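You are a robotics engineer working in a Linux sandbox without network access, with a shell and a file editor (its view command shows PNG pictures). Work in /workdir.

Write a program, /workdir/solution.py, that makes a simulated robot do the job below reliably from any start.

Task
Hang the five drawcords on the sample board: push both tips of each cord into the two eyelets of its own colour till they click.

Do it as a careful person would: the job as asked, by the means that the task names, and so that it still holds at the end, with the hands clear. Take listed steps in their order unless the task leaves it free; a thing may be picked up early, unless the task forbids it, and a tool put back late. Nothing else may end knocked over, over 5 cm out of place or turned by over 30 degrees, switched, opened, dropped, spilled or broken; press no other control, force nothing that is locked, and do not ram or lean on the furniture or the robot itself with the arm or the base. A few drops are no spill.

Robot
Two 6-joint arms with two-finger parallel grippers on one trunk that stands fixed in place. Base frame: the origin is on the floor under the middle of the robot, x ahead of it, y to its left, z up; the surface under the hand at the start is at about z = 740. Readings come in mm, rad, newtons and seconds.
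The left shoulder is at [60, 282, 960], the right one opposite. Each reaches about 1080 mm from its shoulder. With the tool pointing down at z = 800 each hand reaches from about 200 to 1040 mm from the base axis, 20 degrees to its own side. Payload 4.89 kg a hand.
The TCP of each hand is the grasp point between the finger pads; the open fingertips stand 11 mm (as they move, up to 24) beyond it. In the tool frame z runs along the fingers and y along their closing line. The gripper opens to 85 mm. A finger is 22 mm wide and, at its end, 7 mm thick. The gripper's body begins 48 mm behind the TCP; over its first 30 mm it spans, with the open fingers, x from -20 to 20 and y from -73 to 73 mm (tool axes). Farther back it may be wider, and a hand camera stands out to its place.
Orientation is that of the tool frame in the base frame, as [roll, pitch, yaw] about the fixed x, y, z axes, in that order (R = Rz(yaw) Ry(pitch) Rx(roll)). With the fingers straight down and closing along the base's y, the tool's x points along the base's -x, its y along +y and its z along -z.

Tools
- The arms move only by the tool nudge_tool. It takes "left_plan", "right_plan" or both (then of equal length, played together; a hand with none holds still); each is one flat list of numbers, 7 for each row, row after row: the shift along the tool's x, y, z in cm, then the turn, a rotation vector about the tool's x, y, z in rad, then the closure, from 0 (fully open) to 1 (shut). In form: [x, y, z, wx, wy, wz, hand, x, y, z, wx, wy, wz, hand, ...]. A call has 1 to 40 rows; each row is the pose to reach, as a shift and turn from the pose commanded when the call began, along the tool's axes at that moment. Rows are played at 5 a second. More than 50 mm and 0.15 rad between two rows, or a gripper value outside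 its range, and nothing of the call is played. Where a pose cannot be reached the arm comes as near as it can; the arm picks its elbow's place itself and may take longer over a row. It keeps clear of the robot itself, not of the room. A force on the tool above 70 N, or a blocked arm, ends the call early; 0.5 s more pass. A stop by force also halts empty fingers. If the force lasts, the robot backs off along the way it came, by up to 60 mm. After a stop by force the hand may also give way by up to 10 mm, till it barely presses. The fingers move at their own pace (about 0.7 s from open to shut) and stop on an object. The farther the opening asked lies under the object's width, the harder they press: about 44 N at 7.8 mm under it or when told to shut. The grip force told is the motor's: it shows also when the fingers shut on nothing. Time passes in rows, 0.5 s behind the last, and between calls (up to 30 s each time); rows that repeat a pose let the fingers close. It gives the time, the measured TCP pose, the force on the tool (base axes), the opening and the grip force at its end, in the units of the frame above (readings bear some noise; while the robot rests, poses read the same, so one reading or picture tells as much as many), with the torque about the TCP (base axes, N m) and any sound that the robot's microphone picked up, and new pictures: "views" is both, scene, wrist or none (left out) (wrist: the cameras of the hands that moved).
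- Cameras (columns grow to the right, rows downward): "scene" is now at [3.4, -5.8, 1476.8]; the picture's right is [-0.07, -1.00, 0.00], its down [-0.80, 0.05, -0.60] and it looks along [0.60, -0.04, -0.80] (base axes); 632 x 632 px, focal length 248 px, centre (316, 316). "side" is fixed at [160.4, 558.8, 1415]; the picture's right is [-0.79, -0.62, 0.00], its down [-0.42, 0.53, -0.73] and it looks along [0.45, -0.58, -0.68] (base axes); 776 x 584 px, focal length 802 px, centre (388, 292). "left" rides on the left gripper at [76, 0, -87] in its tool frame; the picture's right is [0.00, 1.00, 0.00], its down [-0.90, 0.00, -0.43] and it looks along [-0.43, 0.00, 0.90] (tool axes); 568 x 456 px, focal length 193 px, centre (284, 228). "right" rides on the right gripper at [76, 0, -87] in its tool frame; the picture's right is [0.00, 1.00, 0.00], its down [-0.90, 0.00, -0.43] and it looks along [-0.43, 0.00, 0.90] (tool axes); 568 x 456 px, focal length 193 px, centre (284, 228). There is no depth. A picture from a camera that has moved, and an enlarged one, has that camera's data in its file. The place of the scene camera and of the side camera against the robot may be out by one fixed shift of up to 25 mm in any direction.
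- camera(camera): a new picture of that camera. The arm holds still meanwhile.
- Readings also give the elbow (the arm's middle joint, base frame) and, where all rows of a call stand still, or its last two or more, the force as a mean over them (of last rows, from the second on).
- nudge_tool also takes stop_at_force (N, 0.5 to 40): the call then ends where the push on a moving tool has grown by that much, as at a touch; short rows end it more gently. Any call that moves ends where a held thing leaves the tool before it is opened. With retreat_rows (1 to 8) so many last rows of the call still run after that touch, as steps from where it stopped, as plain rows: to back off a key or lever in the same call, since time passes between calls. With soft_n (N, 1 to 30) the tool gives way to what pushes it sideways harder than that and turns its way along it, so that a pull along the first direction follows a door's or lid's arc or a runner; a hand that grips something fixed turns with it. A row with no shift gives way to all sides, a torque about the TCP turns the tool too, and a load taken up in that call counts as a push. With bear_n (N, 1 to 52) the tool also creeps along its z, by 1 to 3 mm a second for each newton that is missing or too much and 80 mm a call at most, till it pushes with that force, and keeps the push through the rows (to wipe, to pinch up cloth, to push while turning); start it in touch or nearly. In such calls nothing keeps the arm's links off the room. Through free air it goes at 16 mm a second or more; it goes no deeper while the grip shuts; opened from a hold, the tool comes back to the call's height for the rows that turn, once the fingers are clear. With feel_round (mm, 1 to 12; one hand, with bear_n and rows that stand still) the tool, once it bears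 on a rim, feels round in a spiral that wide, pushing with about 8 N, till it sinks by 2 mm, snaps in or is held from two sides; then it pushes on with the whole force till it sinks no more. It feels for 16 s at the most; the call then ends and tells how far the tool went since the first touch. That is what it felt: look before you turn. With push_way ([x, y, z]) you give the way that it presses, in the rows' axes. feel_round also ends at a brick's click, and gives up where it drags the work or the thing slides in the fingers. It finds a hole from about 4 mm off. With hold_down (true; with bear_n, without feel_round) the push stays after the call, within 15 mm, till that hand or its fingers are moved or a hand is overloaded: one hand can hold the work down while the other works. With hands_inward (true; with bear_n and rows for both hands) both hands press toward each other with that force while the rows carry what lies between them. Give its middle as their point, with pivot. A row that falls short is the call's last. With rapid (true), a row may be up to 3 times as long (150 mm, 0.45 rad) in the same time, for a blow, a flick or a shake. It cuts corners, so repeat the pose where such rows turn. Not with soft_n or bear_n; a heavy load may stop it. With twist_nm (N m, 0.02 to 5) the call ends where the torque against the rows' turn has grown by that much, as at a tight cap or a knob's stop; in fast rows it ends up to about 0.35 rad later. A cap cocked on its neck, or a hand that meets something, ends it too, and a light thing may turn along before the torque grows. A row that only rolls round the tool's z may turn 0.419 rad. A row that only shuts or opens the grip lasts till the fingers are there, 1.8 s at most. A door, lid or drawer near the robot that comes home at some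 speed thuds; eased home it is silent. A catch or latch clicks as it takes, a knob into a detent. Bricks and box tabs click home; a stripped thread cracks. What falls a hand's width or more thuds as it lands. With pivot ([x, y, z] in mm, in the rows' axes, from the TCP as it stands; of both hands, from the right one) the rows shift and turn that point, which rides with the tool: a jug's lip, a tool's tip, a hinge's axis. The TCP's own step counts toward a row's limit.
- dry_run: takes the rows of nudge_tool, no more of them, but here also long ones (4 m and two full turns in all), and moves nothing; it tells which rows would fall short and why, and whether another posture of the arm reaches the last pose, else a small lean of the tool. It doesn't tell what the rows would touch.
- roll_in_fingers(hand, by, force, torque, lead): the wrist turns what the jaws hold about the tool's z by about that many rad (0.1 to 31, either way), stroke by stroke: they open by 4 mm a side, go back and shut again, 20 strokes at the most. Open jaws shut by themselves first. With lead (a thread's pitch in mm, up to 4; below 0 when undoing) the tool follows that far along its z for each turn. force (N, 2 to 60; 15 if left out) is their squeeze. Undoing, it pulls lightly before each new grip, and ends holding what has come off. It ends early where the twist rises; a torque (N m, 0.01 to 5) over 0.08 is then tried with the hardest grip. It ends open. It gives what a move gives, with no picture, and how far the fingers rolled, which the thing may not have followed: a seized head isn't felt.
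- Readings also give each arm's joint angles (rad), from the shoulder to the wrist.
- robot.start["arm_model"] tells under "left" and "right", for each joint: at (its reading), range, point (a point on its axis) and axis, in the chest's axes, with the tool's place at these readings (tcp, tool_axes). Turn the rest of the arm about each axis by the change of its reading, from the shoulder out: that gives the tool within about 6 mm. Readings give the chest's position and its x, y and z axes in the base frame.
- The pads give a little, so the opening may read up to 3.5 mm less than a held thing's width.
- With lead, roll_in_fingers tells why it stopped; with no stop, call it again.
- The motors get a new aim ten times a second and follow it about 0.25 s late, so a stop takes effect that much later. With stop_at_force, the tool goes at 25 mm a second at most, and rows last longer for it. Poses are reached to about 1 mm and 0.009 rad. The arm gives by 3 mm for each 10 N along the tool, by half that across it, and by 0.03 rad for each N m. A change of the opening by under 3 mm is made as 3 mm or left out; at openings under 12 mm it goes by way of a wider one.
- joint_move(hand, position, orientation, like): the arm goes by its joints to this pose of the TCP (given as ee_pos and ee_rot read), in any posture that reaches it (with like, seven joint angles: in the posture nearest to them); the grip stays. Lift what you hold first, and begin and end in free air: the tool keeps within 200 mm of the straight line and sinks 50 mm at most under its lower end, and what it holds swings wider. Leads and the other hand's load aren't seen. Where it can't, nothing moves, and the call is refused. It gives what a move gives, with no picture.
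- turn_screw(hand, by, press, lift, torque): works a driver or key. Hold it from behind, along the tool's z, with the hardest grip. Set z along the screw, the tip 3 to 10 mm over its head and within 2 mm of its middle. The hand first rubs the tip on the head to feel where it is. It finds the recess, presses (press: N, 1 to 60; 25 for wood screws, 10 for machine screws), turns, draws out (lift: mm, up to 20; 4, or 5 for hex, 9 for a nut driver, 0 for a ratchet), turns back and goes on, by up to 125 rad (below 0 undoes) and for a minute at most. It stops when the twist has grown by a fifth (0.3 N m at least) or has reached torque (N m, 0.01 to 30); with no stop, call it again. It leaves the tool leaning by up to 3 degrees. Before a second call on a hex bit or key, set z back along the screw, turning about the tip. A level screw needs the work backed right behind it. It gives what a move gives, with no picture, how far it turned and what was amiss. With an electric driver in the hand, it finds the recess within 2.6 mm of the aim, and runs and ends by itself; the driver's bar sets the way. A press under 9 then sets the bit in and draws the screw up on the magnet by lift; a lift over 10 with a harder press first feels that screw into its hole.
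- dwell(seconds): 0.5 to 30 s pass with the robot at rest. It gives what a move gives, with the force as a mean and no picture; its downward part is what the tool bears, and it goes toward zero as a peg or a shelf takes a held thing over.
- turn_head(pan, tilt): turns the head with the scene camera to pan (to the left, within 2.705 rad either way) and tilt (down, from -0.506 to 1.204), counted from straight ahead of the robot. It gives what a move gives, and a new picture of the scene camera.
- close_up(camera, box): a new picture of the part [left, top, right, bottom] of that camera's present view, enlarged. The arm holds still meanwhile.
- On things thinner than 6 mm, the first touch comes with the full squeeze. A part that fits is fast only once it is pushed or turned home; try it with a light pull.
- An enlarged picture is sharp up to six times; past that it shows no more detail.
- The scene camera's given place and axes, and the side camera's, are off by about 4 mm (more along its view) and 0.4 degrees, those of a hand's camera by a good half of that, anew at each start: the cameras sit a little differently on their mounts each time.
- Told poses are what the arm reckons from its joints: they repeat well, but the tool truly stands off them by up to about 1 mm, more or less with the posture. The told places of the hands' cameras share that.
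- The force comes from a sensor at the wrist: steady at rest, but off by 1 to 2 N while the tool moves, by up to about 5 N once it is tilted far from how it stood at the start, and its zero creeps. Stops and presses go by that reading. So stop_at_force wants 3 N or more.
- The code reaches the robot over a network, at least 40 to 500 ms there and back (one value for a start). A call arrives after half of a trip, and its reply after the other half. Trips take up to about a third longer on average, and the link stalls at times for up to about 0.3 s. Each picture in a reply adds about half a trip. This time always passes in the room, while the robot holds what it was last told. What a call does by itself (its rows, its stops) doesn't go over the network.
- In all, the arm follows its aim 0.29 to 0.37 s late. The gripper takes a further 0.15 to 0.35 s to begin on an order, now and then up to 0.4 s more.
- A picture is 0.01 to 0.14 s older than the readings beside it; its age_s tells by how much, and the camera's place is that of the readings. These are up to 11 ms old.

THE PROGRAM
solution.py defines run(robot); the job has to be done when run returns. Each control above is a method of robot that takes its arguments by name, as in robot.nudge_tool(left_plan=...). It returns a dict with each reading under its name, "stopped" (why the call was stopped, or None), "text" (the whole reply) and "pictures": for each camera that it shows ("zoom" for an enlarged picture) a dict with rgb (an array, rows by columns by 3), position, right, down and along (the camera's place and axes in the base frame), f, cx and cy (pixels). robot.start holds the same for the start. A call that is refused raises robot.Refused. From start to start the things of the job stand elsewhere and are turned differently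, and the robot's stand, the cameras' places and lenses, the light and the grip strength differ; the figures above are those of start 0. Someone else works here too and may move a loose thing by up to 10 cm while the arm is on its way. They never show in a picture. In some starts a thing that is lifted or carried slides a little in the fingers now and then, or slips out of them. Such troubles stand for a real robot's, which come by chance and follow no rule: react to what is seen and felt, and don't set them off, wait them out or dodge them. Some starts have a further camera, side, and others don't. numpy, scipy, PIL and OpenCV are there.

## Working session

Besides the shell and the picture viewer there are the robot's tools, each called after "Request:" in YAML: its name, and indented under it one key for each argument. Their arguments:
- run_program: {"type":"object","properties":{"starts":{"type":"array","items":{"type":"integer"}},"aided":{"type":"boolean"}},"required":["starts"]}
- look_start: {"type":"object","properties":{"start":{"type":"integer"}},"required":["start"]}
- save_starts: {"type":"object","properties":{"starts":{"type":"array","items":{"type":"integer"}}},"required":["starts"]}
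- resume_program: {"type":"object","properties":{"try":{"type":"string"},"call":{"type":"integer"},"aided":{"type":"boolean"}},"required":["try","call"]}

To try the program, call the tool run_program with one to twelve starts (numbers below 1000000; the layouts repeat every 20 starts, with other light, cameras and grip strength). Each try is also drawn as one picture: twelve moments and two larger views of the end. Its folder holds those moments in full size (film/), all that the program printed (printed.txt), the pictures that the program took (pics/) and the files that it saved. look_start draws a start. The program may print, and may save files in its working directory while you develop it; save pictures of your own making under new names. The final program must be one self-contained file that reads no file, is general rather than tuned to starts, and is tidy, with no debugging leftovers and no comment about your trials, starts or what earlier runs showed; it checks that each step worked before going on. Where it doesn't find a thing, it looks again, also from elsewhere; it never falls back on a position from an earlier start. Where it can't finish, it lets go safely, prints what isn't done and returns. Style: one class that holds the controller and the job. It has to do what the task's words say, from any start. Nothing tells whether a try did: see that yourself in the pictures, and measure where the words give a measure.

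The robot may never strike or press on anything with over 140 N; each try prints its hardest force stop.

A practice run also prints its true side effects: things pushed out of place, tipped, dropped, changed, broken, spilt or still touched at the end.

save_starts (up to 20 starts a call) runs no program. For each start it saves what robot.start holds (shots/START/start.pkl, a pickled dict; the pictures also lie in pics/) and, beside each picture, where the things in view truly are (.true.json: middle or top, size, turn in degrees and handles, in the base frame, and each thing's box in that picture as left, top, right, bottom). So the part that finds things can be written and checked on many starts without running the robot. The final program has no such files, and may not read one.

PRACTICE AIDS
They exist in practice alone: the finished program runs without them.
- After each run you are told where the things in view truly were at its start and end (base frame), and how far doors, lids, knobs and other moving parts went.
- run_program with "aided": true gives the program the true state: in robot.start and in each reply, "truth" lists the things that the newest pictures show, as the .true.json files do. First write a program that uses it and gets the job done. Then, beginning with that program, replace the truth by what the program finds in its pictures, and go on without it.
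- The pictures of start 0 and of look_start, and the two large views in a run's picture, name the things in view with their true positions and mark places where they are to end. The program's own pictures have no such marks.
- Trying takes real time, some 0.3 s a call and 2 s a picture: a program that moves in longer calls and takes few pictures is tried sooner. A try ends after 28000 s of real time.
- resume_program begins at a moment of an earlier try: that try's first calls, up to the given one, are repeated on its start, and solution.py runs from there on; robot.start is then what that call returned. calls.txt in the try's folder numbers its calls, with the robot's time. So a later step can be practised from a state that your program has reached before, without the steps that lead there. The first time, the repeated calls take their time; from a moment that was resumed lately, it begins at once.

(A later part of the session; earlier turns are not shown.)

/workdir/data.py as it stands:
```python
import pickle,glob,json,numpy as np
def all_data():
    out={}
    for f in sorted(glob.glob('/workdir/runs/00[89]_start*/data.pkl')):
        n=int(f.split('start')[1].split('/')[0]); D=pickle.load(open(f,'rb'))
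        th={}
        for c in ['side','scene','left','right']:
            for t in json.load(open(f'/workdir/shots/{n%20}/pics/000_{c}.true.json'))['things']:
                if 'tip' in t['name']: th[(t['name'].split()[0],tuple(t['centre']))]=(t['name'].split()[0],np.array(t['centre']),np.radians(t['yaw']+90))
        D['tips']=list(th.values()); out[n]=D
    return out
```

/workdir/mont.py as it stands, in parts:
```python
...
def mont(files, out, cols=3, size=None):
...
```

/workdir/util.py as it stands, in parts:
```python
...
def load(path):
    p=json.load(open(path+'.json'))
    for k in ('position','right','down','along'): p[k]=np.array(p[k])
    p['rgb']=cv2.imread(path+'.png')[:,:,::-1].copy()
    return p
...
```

View /workdir/view/m.png

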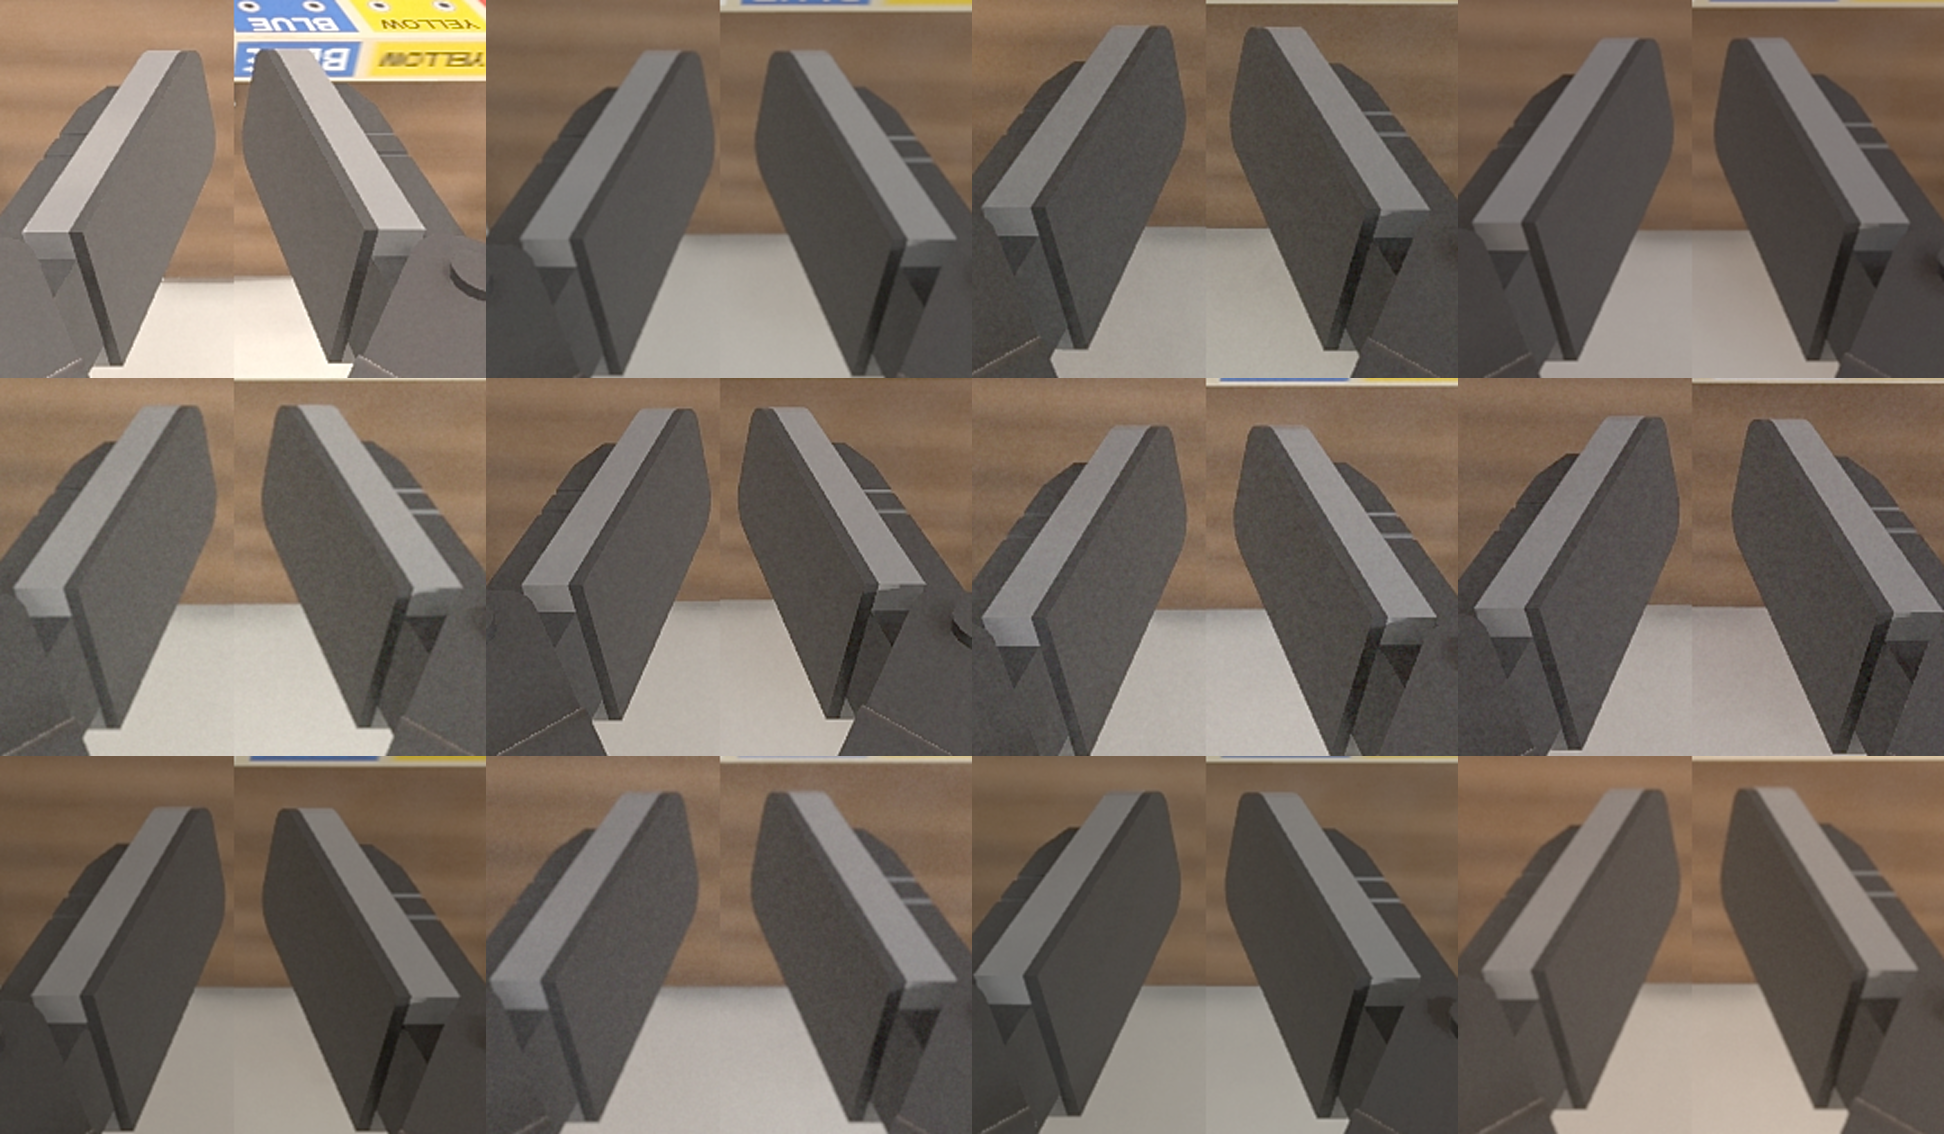

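```bash
cd /workdir; cat > vis.py <<'EOF'
from types import SimpleNamespace

import cv2
import numpy as np
from scipy import ndimage
from scipy.optimize import least_squares, minimize
from scipy.spatial.transform import Rotation

COLOURS = ("red", "yellow", "blue", "white", "black")
RED, YELLOW, BLUE, WHITE, BLACK, BARE, OTHER, UNSEEN = range(8)
TABLE_Z = 740.0
TIP_RADIUS = 6.0
EYELET_PITCH, EYELET_HEIGHT = 40.0, 52.0
BOARD_LENGTH, BOARD_DEPTH, BOARD_HEIGHT = 418.0, 25.0, 86.0
MAP_ORIGIN = np.array([150.0, -550.0])
MAP_SHAPE = (950, 1100)
UP = np.array([0.0, 0.0, 1.0])
FINGER_SIDE, FINGER_PAD, FINGER_END = 11.0, 1.5, 11.0


def turn(yaw):
    """Rotation by yaw about the vertical."""
    return Rotation.from_euler("z", yaw).as_matrix()


def lattice(*axes):
    """All combinations of the given coordinates, as an array of points."""
    return np.stack(np.meshgrid(*axes, indexing="ij"), axis=-1).astype(float)


def disc(radius):
    return cv2.getStructuringElement(cv2.MORPH_ELLIPSE, (2 * radius + 1,) * 2)


def grown(mask, radius):
    return cv2.dilate(mask.astype(np.uint8), disc(radius)) > 0


def opened(mask, radius):
    return cv2.morphologyEx(mask.astype(np.uint8), cv2.MORPH_OPEN, disc(radius)) > 0


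def project(view, points):
    """Pixel (column, row) of base-frame points."""
    local = (points - view.position) @ view.axes
    return view.centre + view.f * local[..., :2] / np.maximum(local[..., 2:], 1.0)


def rectify(view, image, points):
    """The image's values at a 2-D lattice of base-frame points; NaN outside the picture."""
    pixels = project(view, points).astype(np.float32)
    return cv2.remap(image, pixels[..., 0], pixels[..., 1], cv2.INTER_LINEAR, borderValue=(np.nan,) * 3)


def tints_of(rgb):
    """Log brightness, log red/green and log blue/green of each pixel, relative to the wood around it."""
    log = np.log(cv2.GaussianBlur(rgb.astype(np.float32), (0, 0), 0.7) + 4.0)
    tints = np.dstack([log[..., 1], log[..., 0] - log[..., 1], log[..., 2] - log[..., 1]])
    brown = (abs(tints[..., 1] - 0.38) < 0.2) & (abs(tints[..., 2] + 0.36) < 0.24)
    overall = np.median(tints[brown] if brown.any() else tints.reshape(-1, 3), axis=0)
    wood = overall
    for _ in range(3):
        weight = (abs(tints - wood) < (0.7, 0.1, 0.1)).all(axis=-1)[..., None].astype(np.float32)
        wood = ((cv2.blur(tints * weight, (61, 61)) + 0.02 * overall)
                / (cv2.blur(weight, (61, 61))[..., None] + 0.02))
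    return tints - wood


def classify(tints):
    """A colour, BARE, OTHER or UNSEEN for each tint."""
    light, red, blue = np.moveaxis(tints, -1, 0)
    cool = blue - red
    return np.select(
        [np.isnan(light), (blue < -0.25) & (light > 0.0), red > 0.17, cool > 0.95,
         (cool > 0.3) & (blue > 0.14) & (light > 0.4), (cool > 0.27) & (light <= 0.4), light > 0.6],
        [UNSEEN, YELLOW, RED, BLUE, WHITE, BLACK, OTHER], BARE).astype(np.uint8)


def steepest(places, slope):
    """Where a slope peaks, to a fraction of a step."""
    peak = int(np.argmax(slope))
    near = slice(max(peak - 6, 0), peak + 7)
    return np.average(places[near], weights=np.maximum(slope[near] - 0.4 * slope[peak], 0.0) + 1e-9)


def mount_error(view, tcp, axes, opening):
    """How far the hand camera truly sits from its told place (tool axes), from the open fingers' grey sides."""
    image = np.log(view.rgb.astype(np.float32) + 4.0)
    edge = opening / 2 + FINGER_PAD
    across, along = np.arange(-6.0, 6.0, 0.1), np.arange(-9.0, 9.0, 0.1)
    sides, ends = [], []
    for sign in (1, -1):
        strip = lattice([FINGER_SIDE], sign * (edge + across), np.arange(-17.0, 2.0, 0.5))[0]
        grey = rectify(view, image, tcp + strip @ axes.T).mean(axis=(1, 2))
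        side = steepest(edge + across, ndimage.gaussian_filter1d(grey, 2.5, order=1))
        strip = lattice([FINGER_SIDE], sign * (side + np.arange(1.0, 4.0, 0.2)), FINGER_END + along)[0]
        colour = rectify(view, image, tcp + strip @ axes.T).mean(axis=0)
        change = np.linalg.norm(ndimage.gaussian_filter1d(colour, 3.0, axis=0, order=1), axis=1)
        sides.append(sign * side)
        ends.append(steepest(FINGER_END + along, change))
    told = (view.position - tcp) @ axes
    seen = np.array([FINGER_SIDE, np.mean(sides), np.mean(ends)])
    scale = 2 * edge / (sides[0] - sides[1])
    return np.array([FINGER_SIDE, 0.0, FINGER_END]) + scale * (told - seen) - told, ends[0] - ends[1]
EOF
cat > tv.py <<'EOF'
from data import *; from vis import *
np.set_printoptions(precision=2,suppress=True,linewidth=200)
def mk(p,off=None):
    v=SimpleNamespace(rgb=p['rgb'],position=np.array(p['position']),axes=np.stack([p['right'],p['down'],p['along']],1),f=p['f'],centre=np.array([p['cx'],p['cy']])-0.5)
    if off is not None: v.position=v.position+v.axes@off
    v.tints=tints_of(v.rgb)
    return v
def calib(D):
    out={}
    for h in ('left','right'):
        p=D['fing_'+h]; t,R=p['pose']; v=mk(p)
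        e,d=mount_error(v,t,R,p['width']); out[h]=v.axes.T@R@e; out[h+'_e']=e; out[h+'_d']=d
    return out
if __name__=='__main__':
    A=all_data(); E=[]
    for n,D in A.items():
        c=calib(D); print(n,c['left_e'],round(c['left_d'],2),c['right_e'],round(c['right_d'],2)); E+=[c['left_e'],c['right_e']]
    print(np.mean(E,0),np.std(E,0))
    for i in range(0,20,2):
        s=pickle.load(open(f'shots/{i}/start.pkl','rb'))
        print(i,[Rotation.from_euler('xyz',s[h+'_ee_rot']).as_matrix().T@(s['pictures'][h]['position']-s[h+'_ee_pos']) for h in ('left','right')])
EOF
python3 tv.py
```

```text
111 [ 0.29  3.93 -2.25] -6.54 [3.43 1.57 0.17] 2.05
115 [-0.78  2.57 -3.5 ] -0.95 [ 1.36 -1.09 -2.06] 9.9
101 [-2.08 -1.08 -3.73] -0.73 [-2.04  1.    0.01] 5.67
102 [-3.33 -2.13 -2.3 ] 0.98 [ 0.66  1.02 -1.32] 8.28
103 [-2.88 -3.41 -2.61] 0.5 [-1.96  0.83 -0.37] 7.08
104 [ 2.69  1.22 -7.73] 0.18 [ 0.08  0.98 -4.16] 8.41
105 [-2.09  0.24  2.1 ] 0.26 [ 0.78  0.34 -1.26] 10.14
106 [-1.69  2.34 -4.29] 0.62 [-0.87 -0.34  0.1 ] 8.8
107 [ 2.26  2.1  -8.45] 0.21 [ 2.44 -0.62 -2.81] 10.31
108 [  6.13  -0.16 -12.55] 0.01 [-1.83  0.3   1.33] 8.06
109 [-0.29  0.14 -5.7 ] 0.79 [-0.12  1.84 -0.52] 7.46
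110 [-1.07  2.56 -2.1 ] -1.11 [-0.89  0.14 -1.89] 7.55
112 [ 0.91  0.75 -8.08] 2.84 [1.23 0.78 2.93] -0.82
114 [ 0.84 -0.47 -7.04] 0.14 [-0.33  0.13 -0.81] 9.16
[ 0.03  0.55 -2.82] [2.07 1.49 3.44]
0 [array([ 74.9 ,   1.72, -87.4 ]), array([ 75.7,  -0.5, -87. ])]
2 [array([ 77.4,  -0.5, -87.3]), array([ 75.08,   0.13, -87.35])]
4 [array([ 73.97,   0.13, -87.35]), array([ 76.27,  -0.16, -86.95])]
6 [array([ 74.1 ,  -0.57, -87.4 ]), array([ 76.  ,   0.41, -87.5 ])]
8 [array([ 76.3 ,  -1.22, -87.4 ]), array([ 75.6 ,   0.49, -87.2 ])]
10 [array([ 74.9 ,  -0.48, -87.4 ]), array([ 76.  ,  -0.02, -87.4 ])]
12 [array([ 77.2,  -0.7, -87.3]), array([ 75.1,  -0.1, -87.2])]
14 [array([ 76.3 ,  -0.78, -87.1 ]), array([ 75.5 ,   0.39, -86.9 ])]
16 [array([ 76.37,   0.88, -86.95]), array([ 75.7 ,   0.08, -87.3 ])]
18 [array([ 76.7 ,  -0.57, -87.2 ]), array([ 75.2 ,   0.23, -87.3 ])]
```

```bash
cd /workdir && ls && cat vis.py && cat tv.py && cat xlib.py && cat data.py && cat util.py && cat mont.py
```

```text
__pycache__
data.py
mont.py
pics
runs
shots
solution.py
start0
tv.py
util.py
view
vis.py
xlib.py
from types import SimpleNamespace

import cv2
import numpy as np
from scipy import ndimage
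from scipy.optimize import least_squares, minimize
from scipy.spatial.transform import Rotation

COLOURS = ("red", "yellow", "blue", "white", "black")
RED, YELLOW, BLUE, WHITE, BLACK, BARE, OTHER, UNSEEN = range(8)
TABLE_Z = 740.0
TIP_RADIUS = 6.0
EYELET_PITCH, EYELET_HEIGHT = 40.0, 52.0
BOARD_LENGTH, BOARD_DEPTH, BOARD_HEIGHT = 418.0, 25.0, 86.0
MAP_ORIGIN = np.array([150.0, -550.0])
MAP_SHAPE = (950, 1100)
UP = np.array([0.0, 0.0, 1.0])
FINGER_SIDE, FINGER_PAD, FINGER_END = 11.0, 1.5, 11.0


def turn(yaw):
    """Rotation by yaw about the vertical."""
    return Rotation.from_euler("z", yaw).as_matrix()


def lattice(*axes):
    """All combinations of the given coordinates, as an array of points."""
    return np.stack(np.meshgrid(*axes, indexing="ij"), axis=-1).astype(float)


def disc(radius):
    return cv2.getStructuringElement(cv2.MORPH_ELLIPSE, (2 * radius + 1,) * 2)


def grown(mask, radius):
    return cv2.dilate(mask.astype(np.uint8), disc(radius)) > 0


def opened(mask, radius):
    return cv2.morphologyEx(mask.astype(np.uint8), cv2.MORPH_OPEN, disc(radius)) > 0


def project(view, points):
    """Pixel (column, row) of base-frame points."""
    local = (points - view.position) @ view.axes
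    return view.centre + view.f * local[..., :2] / np.maximum(local[..., 2:], 1.0)


def rectify(view, image, points):
    """The image's values at a 2-D lattice of base-frame points; NaN outside the picture."""
    pixels = project(view, points).astype(np.float32)
    return cv2.remap(image, pixels[..., 0], pixels[..., 1], cv2.INTER_LINEAR, borderValue=(np.nan,) * 3)


def tints_of(rgb):
    """Log brightness, log red/green and log blue/green of each pixel, relative to the wood around it."""
    log = np.log(cv2.GaussianBlur(rgb.astype(np.float32), (0, 0), 0.7) + 4.0)
    tints = np.dstack([log[..., 1], log[..., 0] - log[..., 1], log[..., 2] - log[..., 1]])
    brown = (abs(tints[..., 1] - 0.38) < 0.2) & (abs(tints[..., 2] + 0.36) < 0.24)
    overall = np.median(tints[brown] if brown.any() else tints.reshape(-1, 3), axis=0)
    wood = overall
    for _ in range(3):
        weight = (abs(tints - wood) < (0.7, 0.1, 0.1)).all(axis=-1)[..., None].astype(np.float32)
        wood = ((cv2.blur(tints * weight, (61, 61)) + 0.02 * overall)
                / (cv2.blur(weight, (61, 61))[..., None] + 0.02))
    return tints - wood


def classify(tints):
    """A colour, BARE, OTHER or UNSEEN for each tint."""
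    light, red, blue = np.moveaxis(tints, -1, 0)
    cool = blue - red
    return np.select(
        [np.isnan(light), (blue < -0.25) & (light > 0.0), red > 0.17, cool > 0.95,
         (cool > 0.3) & (blue > 0.14) & (light > 0.4), (cool > 0.27) & (light <= 0.4), light > 0.6],
        [UNSEEN, YELLOW, RED, BLUE, WHITE, BLACK, OTHER], BARE).astype(np.uint8)


def steepest(places, slope):
    """Where a slope peaks, to a fraction of a step."""
    peak = int(np.argmax(slope))
    near = slice(max(peak - 6, 0), peak + 7)
    return np.average(places[near], weights=np.maximum(slope[near] - 0.4 * slope[peak], 0.0) + 1e-9)


def mount_error(view, tcp, axes, opening):
    """How far the hand camera truly sits from its told place (tool axes), from the open fingers' grey sides."""
    image = np.log(view.rgb.astype(np.float32) + 4.0)
    edge = opening / 2 + FINGER_PAD
    across, along = np.arange(-6.0, 6.0, 0.1), np.arange(-9.0, 9.0, 0.1)
    sides, ends = [], []
    for sign in (1, -1):
        strip = lattice([FINGER_SIDE], sign * (edge + across), np.arange(-17.0, 2.0, 0.5))[0]
        grey = rectify(view, image, tcp + strip @ axes.T).mean(axis=(1, 2))
        side = steepest(edge + across, ndimage.gaussian_filter1d(grey, 2.5, order=1))
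        strip = lattice([FINGER_SIDE], sign * (side + np.arange(1.0, 4.0, 0.2)), FINGER_END + along)[0]
        colour = rectify(view, image, tcp + strip @ axes.T).mean(axis=0)
        change = np.linalg.norm(ndimage.gaussian_filter1d(colour, 3.0, axis=0, order=1), axis=1)
        sides.append(sign * side)
        ends.append(steepest(FINGER_END + along, change))
    told = (view.position - tcp) @ axes
    seen = np.array([FINGER_SIDE, np.mean(sides), np.mean(ends)])
    scale = 2 * edge / (sides[0] - sides[1])
    return np.array([FINGER_SIDE, 0.0, FINGER_END]) + scale * (told - seen) - told, ends[0] - ends[1]
from data import *; from vis import *
np.set_printoptions(precision=2,suppress=True,linewidth=200)
def mk(p,off=None):
    v=SimpleNamespace(rgb=p['rgb'],position=np.array(p['position']),axes=np.stack([p['right'],p['down'],p['along']],1),f=p['f'],centre=np.array([p['cx'],p['cy']])-0.5)
    if off is not None: v.position=v.position+v.axes@off
    v.tints=tints_of(v.rgb)
    return v
def calib(D):
    out={}
    for h in ('left','right'):
        p=D['fing_'+h]; t,R=p['pose']; v=mk(p)
        e,d=mount_error(v,t,R,p['width']); out[h]=v.axes.T@R@e; out[h+'_e']=e; out[h+'_d']=d
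    return out
if __name__=='__main__':
    A=all_data(); E=[]
    for n,D in A.items():
        c=calib(D); print(n,c['left_e'],round(c['left_d'],2),c['right_e'],round(c['right_d'],2)); E+=[c['left_e'],c['right_e']]
    print(np.mean(E,0),np.std(E,0))
    for i in range(0,20,2):
        s=pickle.load(open(f'shots/{i}/start.pkl','rb'))
        print(i,[Rotation.from_euler('xyz',s[h+'_ee_rot']).as_matrix().T@(s['pictures'][h]['position']-s[h+'_ee_pos']) for h in ('left','right')])
import numpy as np, pickle, os, time
from scipy.spatial.transform import Rotation as Rot

def frame(yaw=0.0, lean=0.0):
    down = np.diag([-1.0, 1.0, -1.0])
    return Rot.from_euler('z', yaw).as_matrix() @ Rot.from_euler('y', -lean).as_matrix() @ down

def proj(p,P):
    d=np.asarray(P,float)-p['position']; z=d@p['along']
    return np.stack([p['cx']+p['f']*(d@p['right'])/z,p['cy']+p['f']*(d@p['down'])/z],-1)

class X:
    def __init__(s, robot):
        s.r = robot; s.last = robot.start; s.n = 0; s.log = []; s.grip={'left':0,'right':0}; s.truth=robot.start.get('truth')
    def pose(s, h):
        return np.array(s.last[h+'_ee_pos']), Rot.from_euler('xyz', s.last[h+'_ee_rot']).as_matrix()
    def keep(s, out):
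        s.log.append(out)
        if 'right_ee_pos' in out: s.last = out
        if out.get('truth'): s.truth = out['truth']
        return out
    def show(s, tag, h, out):
        extra=[l for l in out['text'].split('\n') if not l.startswith(('left','right','clock','chest','head'))]
        print(len(s.log), tag, h[0], out[h+'_ee_pos'], out[h+'_ee_rot'], 'F', out[h+'_contact_force'], 'M', out[h+'_moment'], 'w', out[h+'_gripper_width'], out[h+'_grip_force'], 'STOP' if out['stopped'] else '', out['clock'], [e[:60] for e in extra])
    def go(s, h, p, R, grip=None, step=40, hold=0, **kw):
        if grip is None: grip = s.grip[h]
        s.grip[h] = grip
        p0, R0 = s.pose(h)
        d = R0.T @ (np.array(p) - p0); w = Rot.from_matrix(R0.T @ R).as_rotvec()
        n = int(max(1, np.ceil(np.linalg.norm(d)/step), np.ceil(np.linalg.norm(w)/0.12)))
        rows = []
        for i in list(range(1, n+1))+[n]*hold: rows += list(d*i/n/10) + list(w*i/n) + [grip]
        out = s.keep(s.r.nudge_tool(**{h+'_plan': [float(a) for a in rows]}, **kw))
        s.show('go %s' % np.round(p,1), h, out)
        return out
    def rel(s, h, d, grip=None, step=40, hold=0, **kw):
        if grip is None: grip = s.grip[h]
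        s.grip[h] = grip
        p0, R0 = s.pose(h)
        dd = R0.T @ np.array(d, float)
        n = int(max(1, np.ceil(np.linalg.norm(d)/step)))
        rows = []
        for i in list(range(1, n+1))+[n]*hold: rows += list(dd*i/n/10) + [0,0,0] + [grip]
        out = s.keep(s.r.nudge_tool(**{h+'_plan': [float(a) for a in rows]}, **kw))
        s.show('rel %s' % (d,), h, out)
        return out
    def zoom(s, cam, box):
        return s.keep(s.r.close_up(camera=cam, box=[int(b) for b in box]))
    def tips(s, col):
        th = s.truth['things'] if isinstance(s.truth, dict) else s.truth
        return [(t['centre'], t['yaw']+90, t['tilt']) for t in th if t['name'] == col+' cord tip']
    def both(s, pl, Rl, pr, Rr, gl=None, gr=None, **kw):
        plans={}; segs={}
        for h,p,R,g in (('left',pl,Rl,gl),('right',pr,Rr,gr)):
            if g is not None: s.grip[h]=g
            p0,R0=s.pose(h); segs[h]=(R0.T@(np.array(p)-p0), Rot.from_matrix(R0.T@R).as_rotvec())
        n=int(max(max(1,np.ceil(np.linalg.norm(d)/40),np.ceil(np.linalg.norm(w)/0.12)) for d,w in segs.values()))
        for h,(d,w) in segs.items():
            plans[h+'_plan']=[float(a) for i in range(1,n+1) for a in list(d*i/n/10)+list(w*i/n)+[s.grip[h]]]
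        return s.keep(s.r.nudge_tool(**plans,**kw))
import pickle,glob,json,numpy as np
def all_data():
    out={}
    for f in sorted(glob.glob('/workdir/runs/00[89]_start*/data.pkl')):
        n=int(f.split('start')[1].split('/')[0]); D=pickle.load(open(f,'rb'))
        th={}
        for c in ['side','scene','left','right']:
            for t in json.load(open(f'/workdir/shots/{n%20}/pics/000_{c}.true.json'))['things']:
                if 'tip' in t['name']: th[(t['name'].split()[0],tuple(t['centre']))]=(t['name'].split()[0],np.array(t['centre']),np.radians(t['yaw']+90))
        D['tips']=list(th.values()); out[n]=D
    return out
import numpy as np, cv2, json, pickle
def load(path):
    p=json.load(open(path+'.json'))
    for k in ('position','right','down','along'): p[k]=np.array(p[k])
    p['rgb']=cv2.imread(path+'.png')[:,:,::-1].copy()
    return p
def proj(p,P):
    d=np.asarray(P,float)-p['position']; z=d@p['along']
    return np.stack([p['cx']+p['f']*(d@p['right'])/z,p['cy']+p['f']*(d@p['down'])/z],-1)
def ray(p,u,v):
    return p['along']+(u-p['cx'])/p['f']*p['right']+(v-p['cy'])/p['f']*p['down']
def rect(p,o,a,b,w,h,s):
    i,j=np.meshgrid(np.arange(int(w*s)),np.arange(int(h*s)))
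    P=np.array(o,float)+i[...,None]/s*np.array(a,float)+j[...,None]/s*np.array(b,float)
    uv=proj(p,P).astype('f4')-0.5
    return cv2.remap(p['rgb'],uv[...,0],uv[...,1],cv2.INTER_CUBIC)
def save(f,im): cv2.imwrite(f,im[:,:,::-1])
import sys, cv2, numpy as np
def mont(files, out, cols=3, size=None):
    ims=[cv2.imread(f) if isinstance(f,str) else f for f in files]
    h=size[1] if size else max(i.shape[0] for i in ims); w=size[0] if size else max(i.shape[1] for i in ims)
    res=[]
    for f,i in zip(files,ims):
        k=min(h/i.shape[0], w/i.shape[1])
        if k<1 or size: i=cv2.resize(i,(int(i.shape[1]*k),int(i.shape[0]*k)),interpolation=cv2.INTER_AREA if k<1 else cv2.INTER_CUBIC)
        c=np.zeros((h,w,3),'u1'); c[:i.shape[0],:i.shape[1]]=i
        if isinstance(f,str): cv2.putText(c,f.split('/')[-1][:-4],(4,16),0,0.5,(0,255,255),1)
        res.append(c)
    while len(res)%cols: res.append(res[0]*0)
    cv2.imwrite(out,np.vstack([np.hstack(res[r:r+cols]) for r in range(0,len(res),cols)]))
if __name__=='__main__':
    a=sys.argv[1:]
    size=None
    if 'x' in a[1]: cols,w,h=map(int,a[1].split('x')); size=(w,h)
    else: cols=int(a[1])
    mont(a[2:],a[0],cols,size)
```

View /workdir/start0/pics/000_side.png

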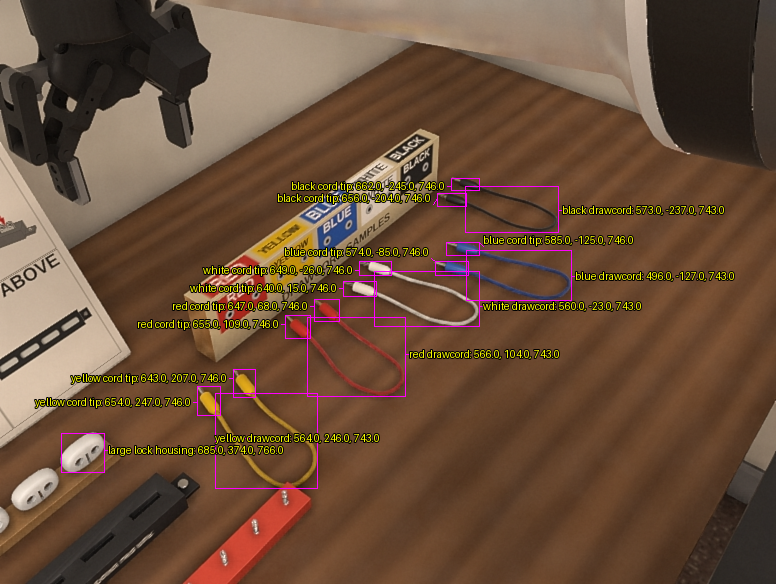

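```bash
cd /workdir && cat > t1.py <<'E'
from data import *; from mont import mont
A=all_data()
ims=[]
for n in (101,104,107):
    D=A[n]
    for k in ('fing_left','fing_right','board_right'):
        ims.append(D[k]['rgb'][:,:,::-1].copy())
mont(ims,'view/a.png',3)
E
python3 t1.py
```

```text
(no output)
```

View /workdir/view/a.png

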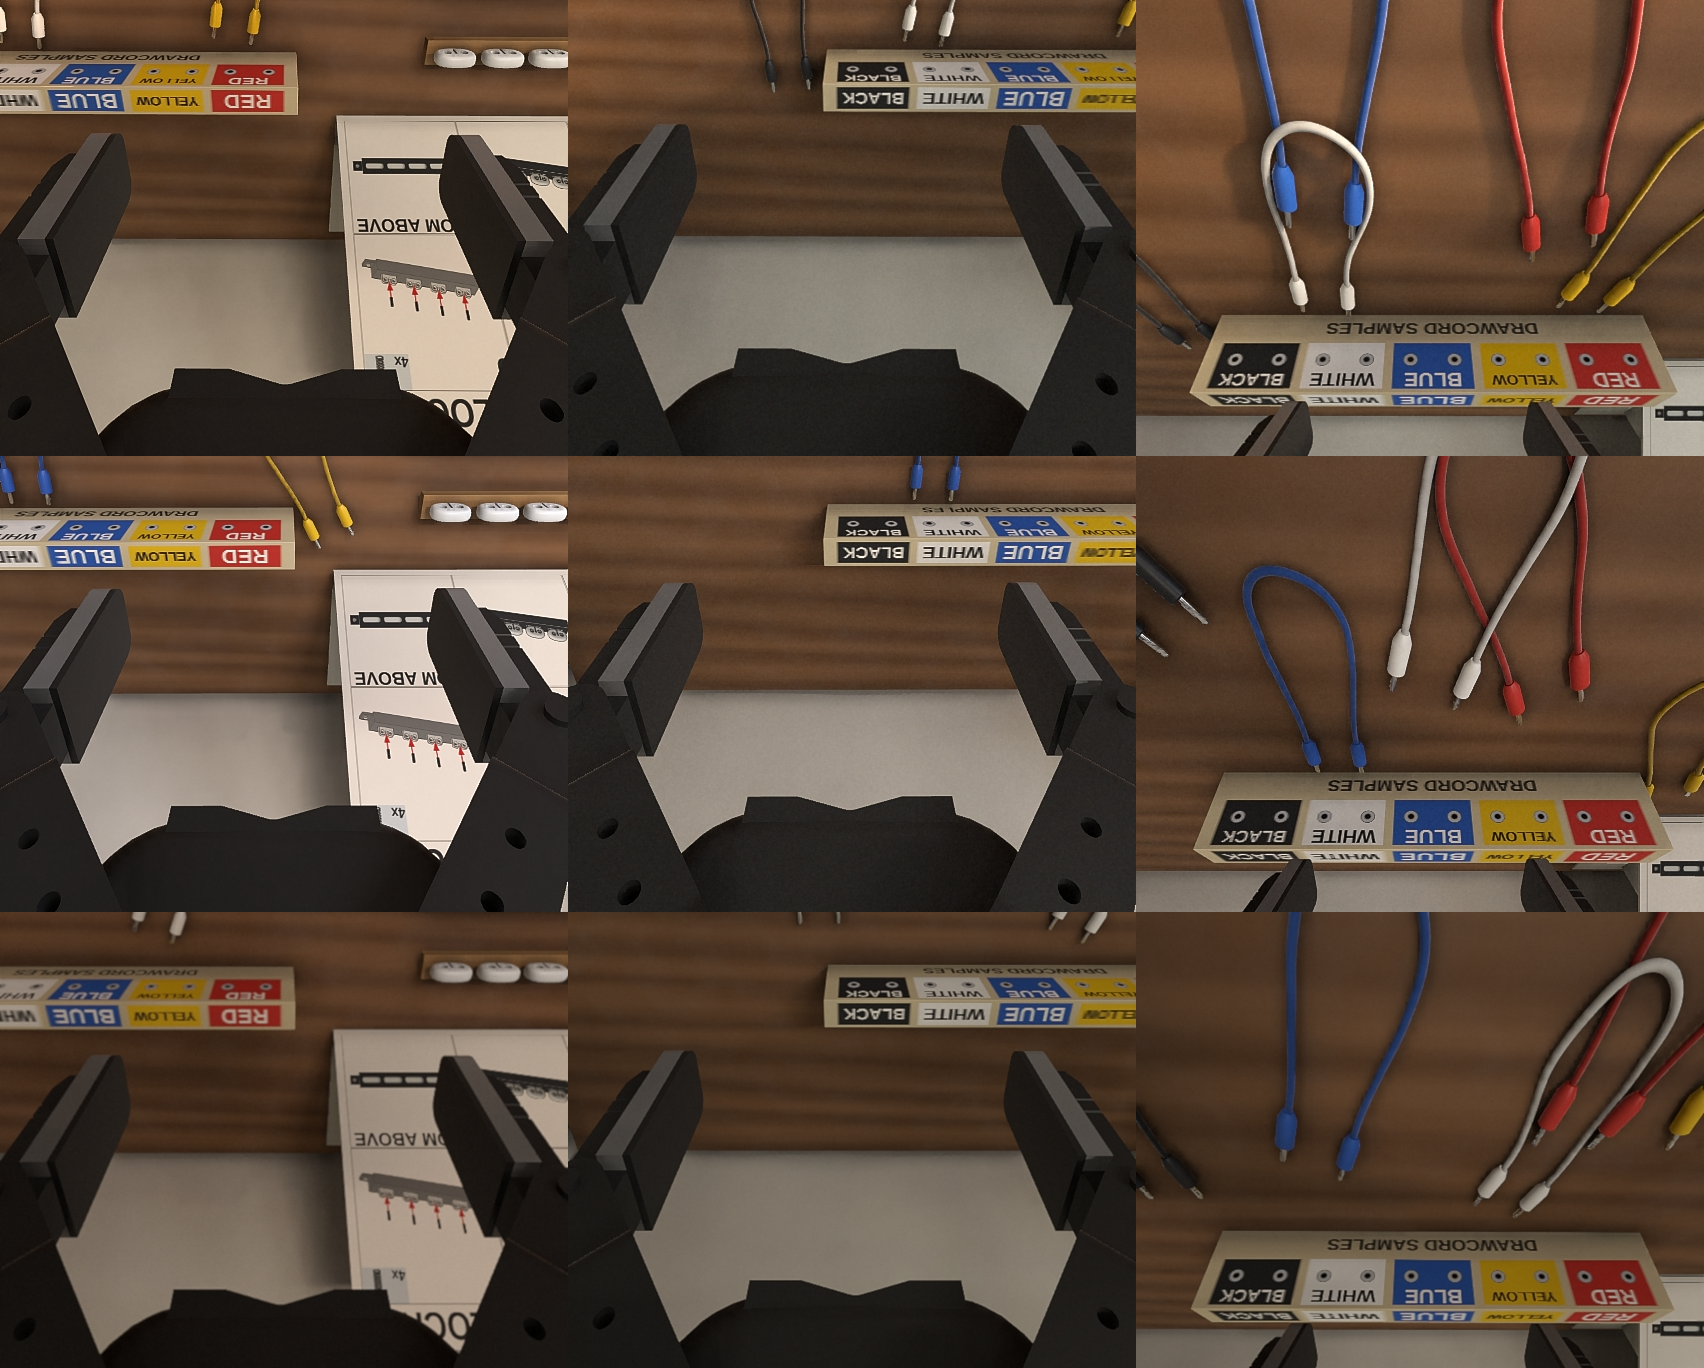

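```bash
cd /workdir && cat > t1.py <<'E'
from tv import *; from mont import mont
A=all_data()
ims=[]
for n,D in list(A.items()):
    for h in ('left','right'):
        p=D['fing_'+h]; t,R=p['pose']; v=mk(p)
        for sign in (1,):
            strip=lattice([11.0], sign*np.arange(32,58,0.2), np.arange(-45,25,0.2))[0]
            im=rectify(v,v.rgb.astype('f4'),t+strip@R.T)
            im=np.clip(np.nan_to_num(im)/130,0,1)**0.7*255
            im=im.astype('u1')[:,:,::-1].copy()
            for z in range(-40,25,10): cv2.line(im,((z+45)*5,0),((z+45)*5,6),(0,255,255))
            ims.append(im)
mont(ims,'view/a.png',4)
E
python3 t1.py
```

```text
(no output)
```

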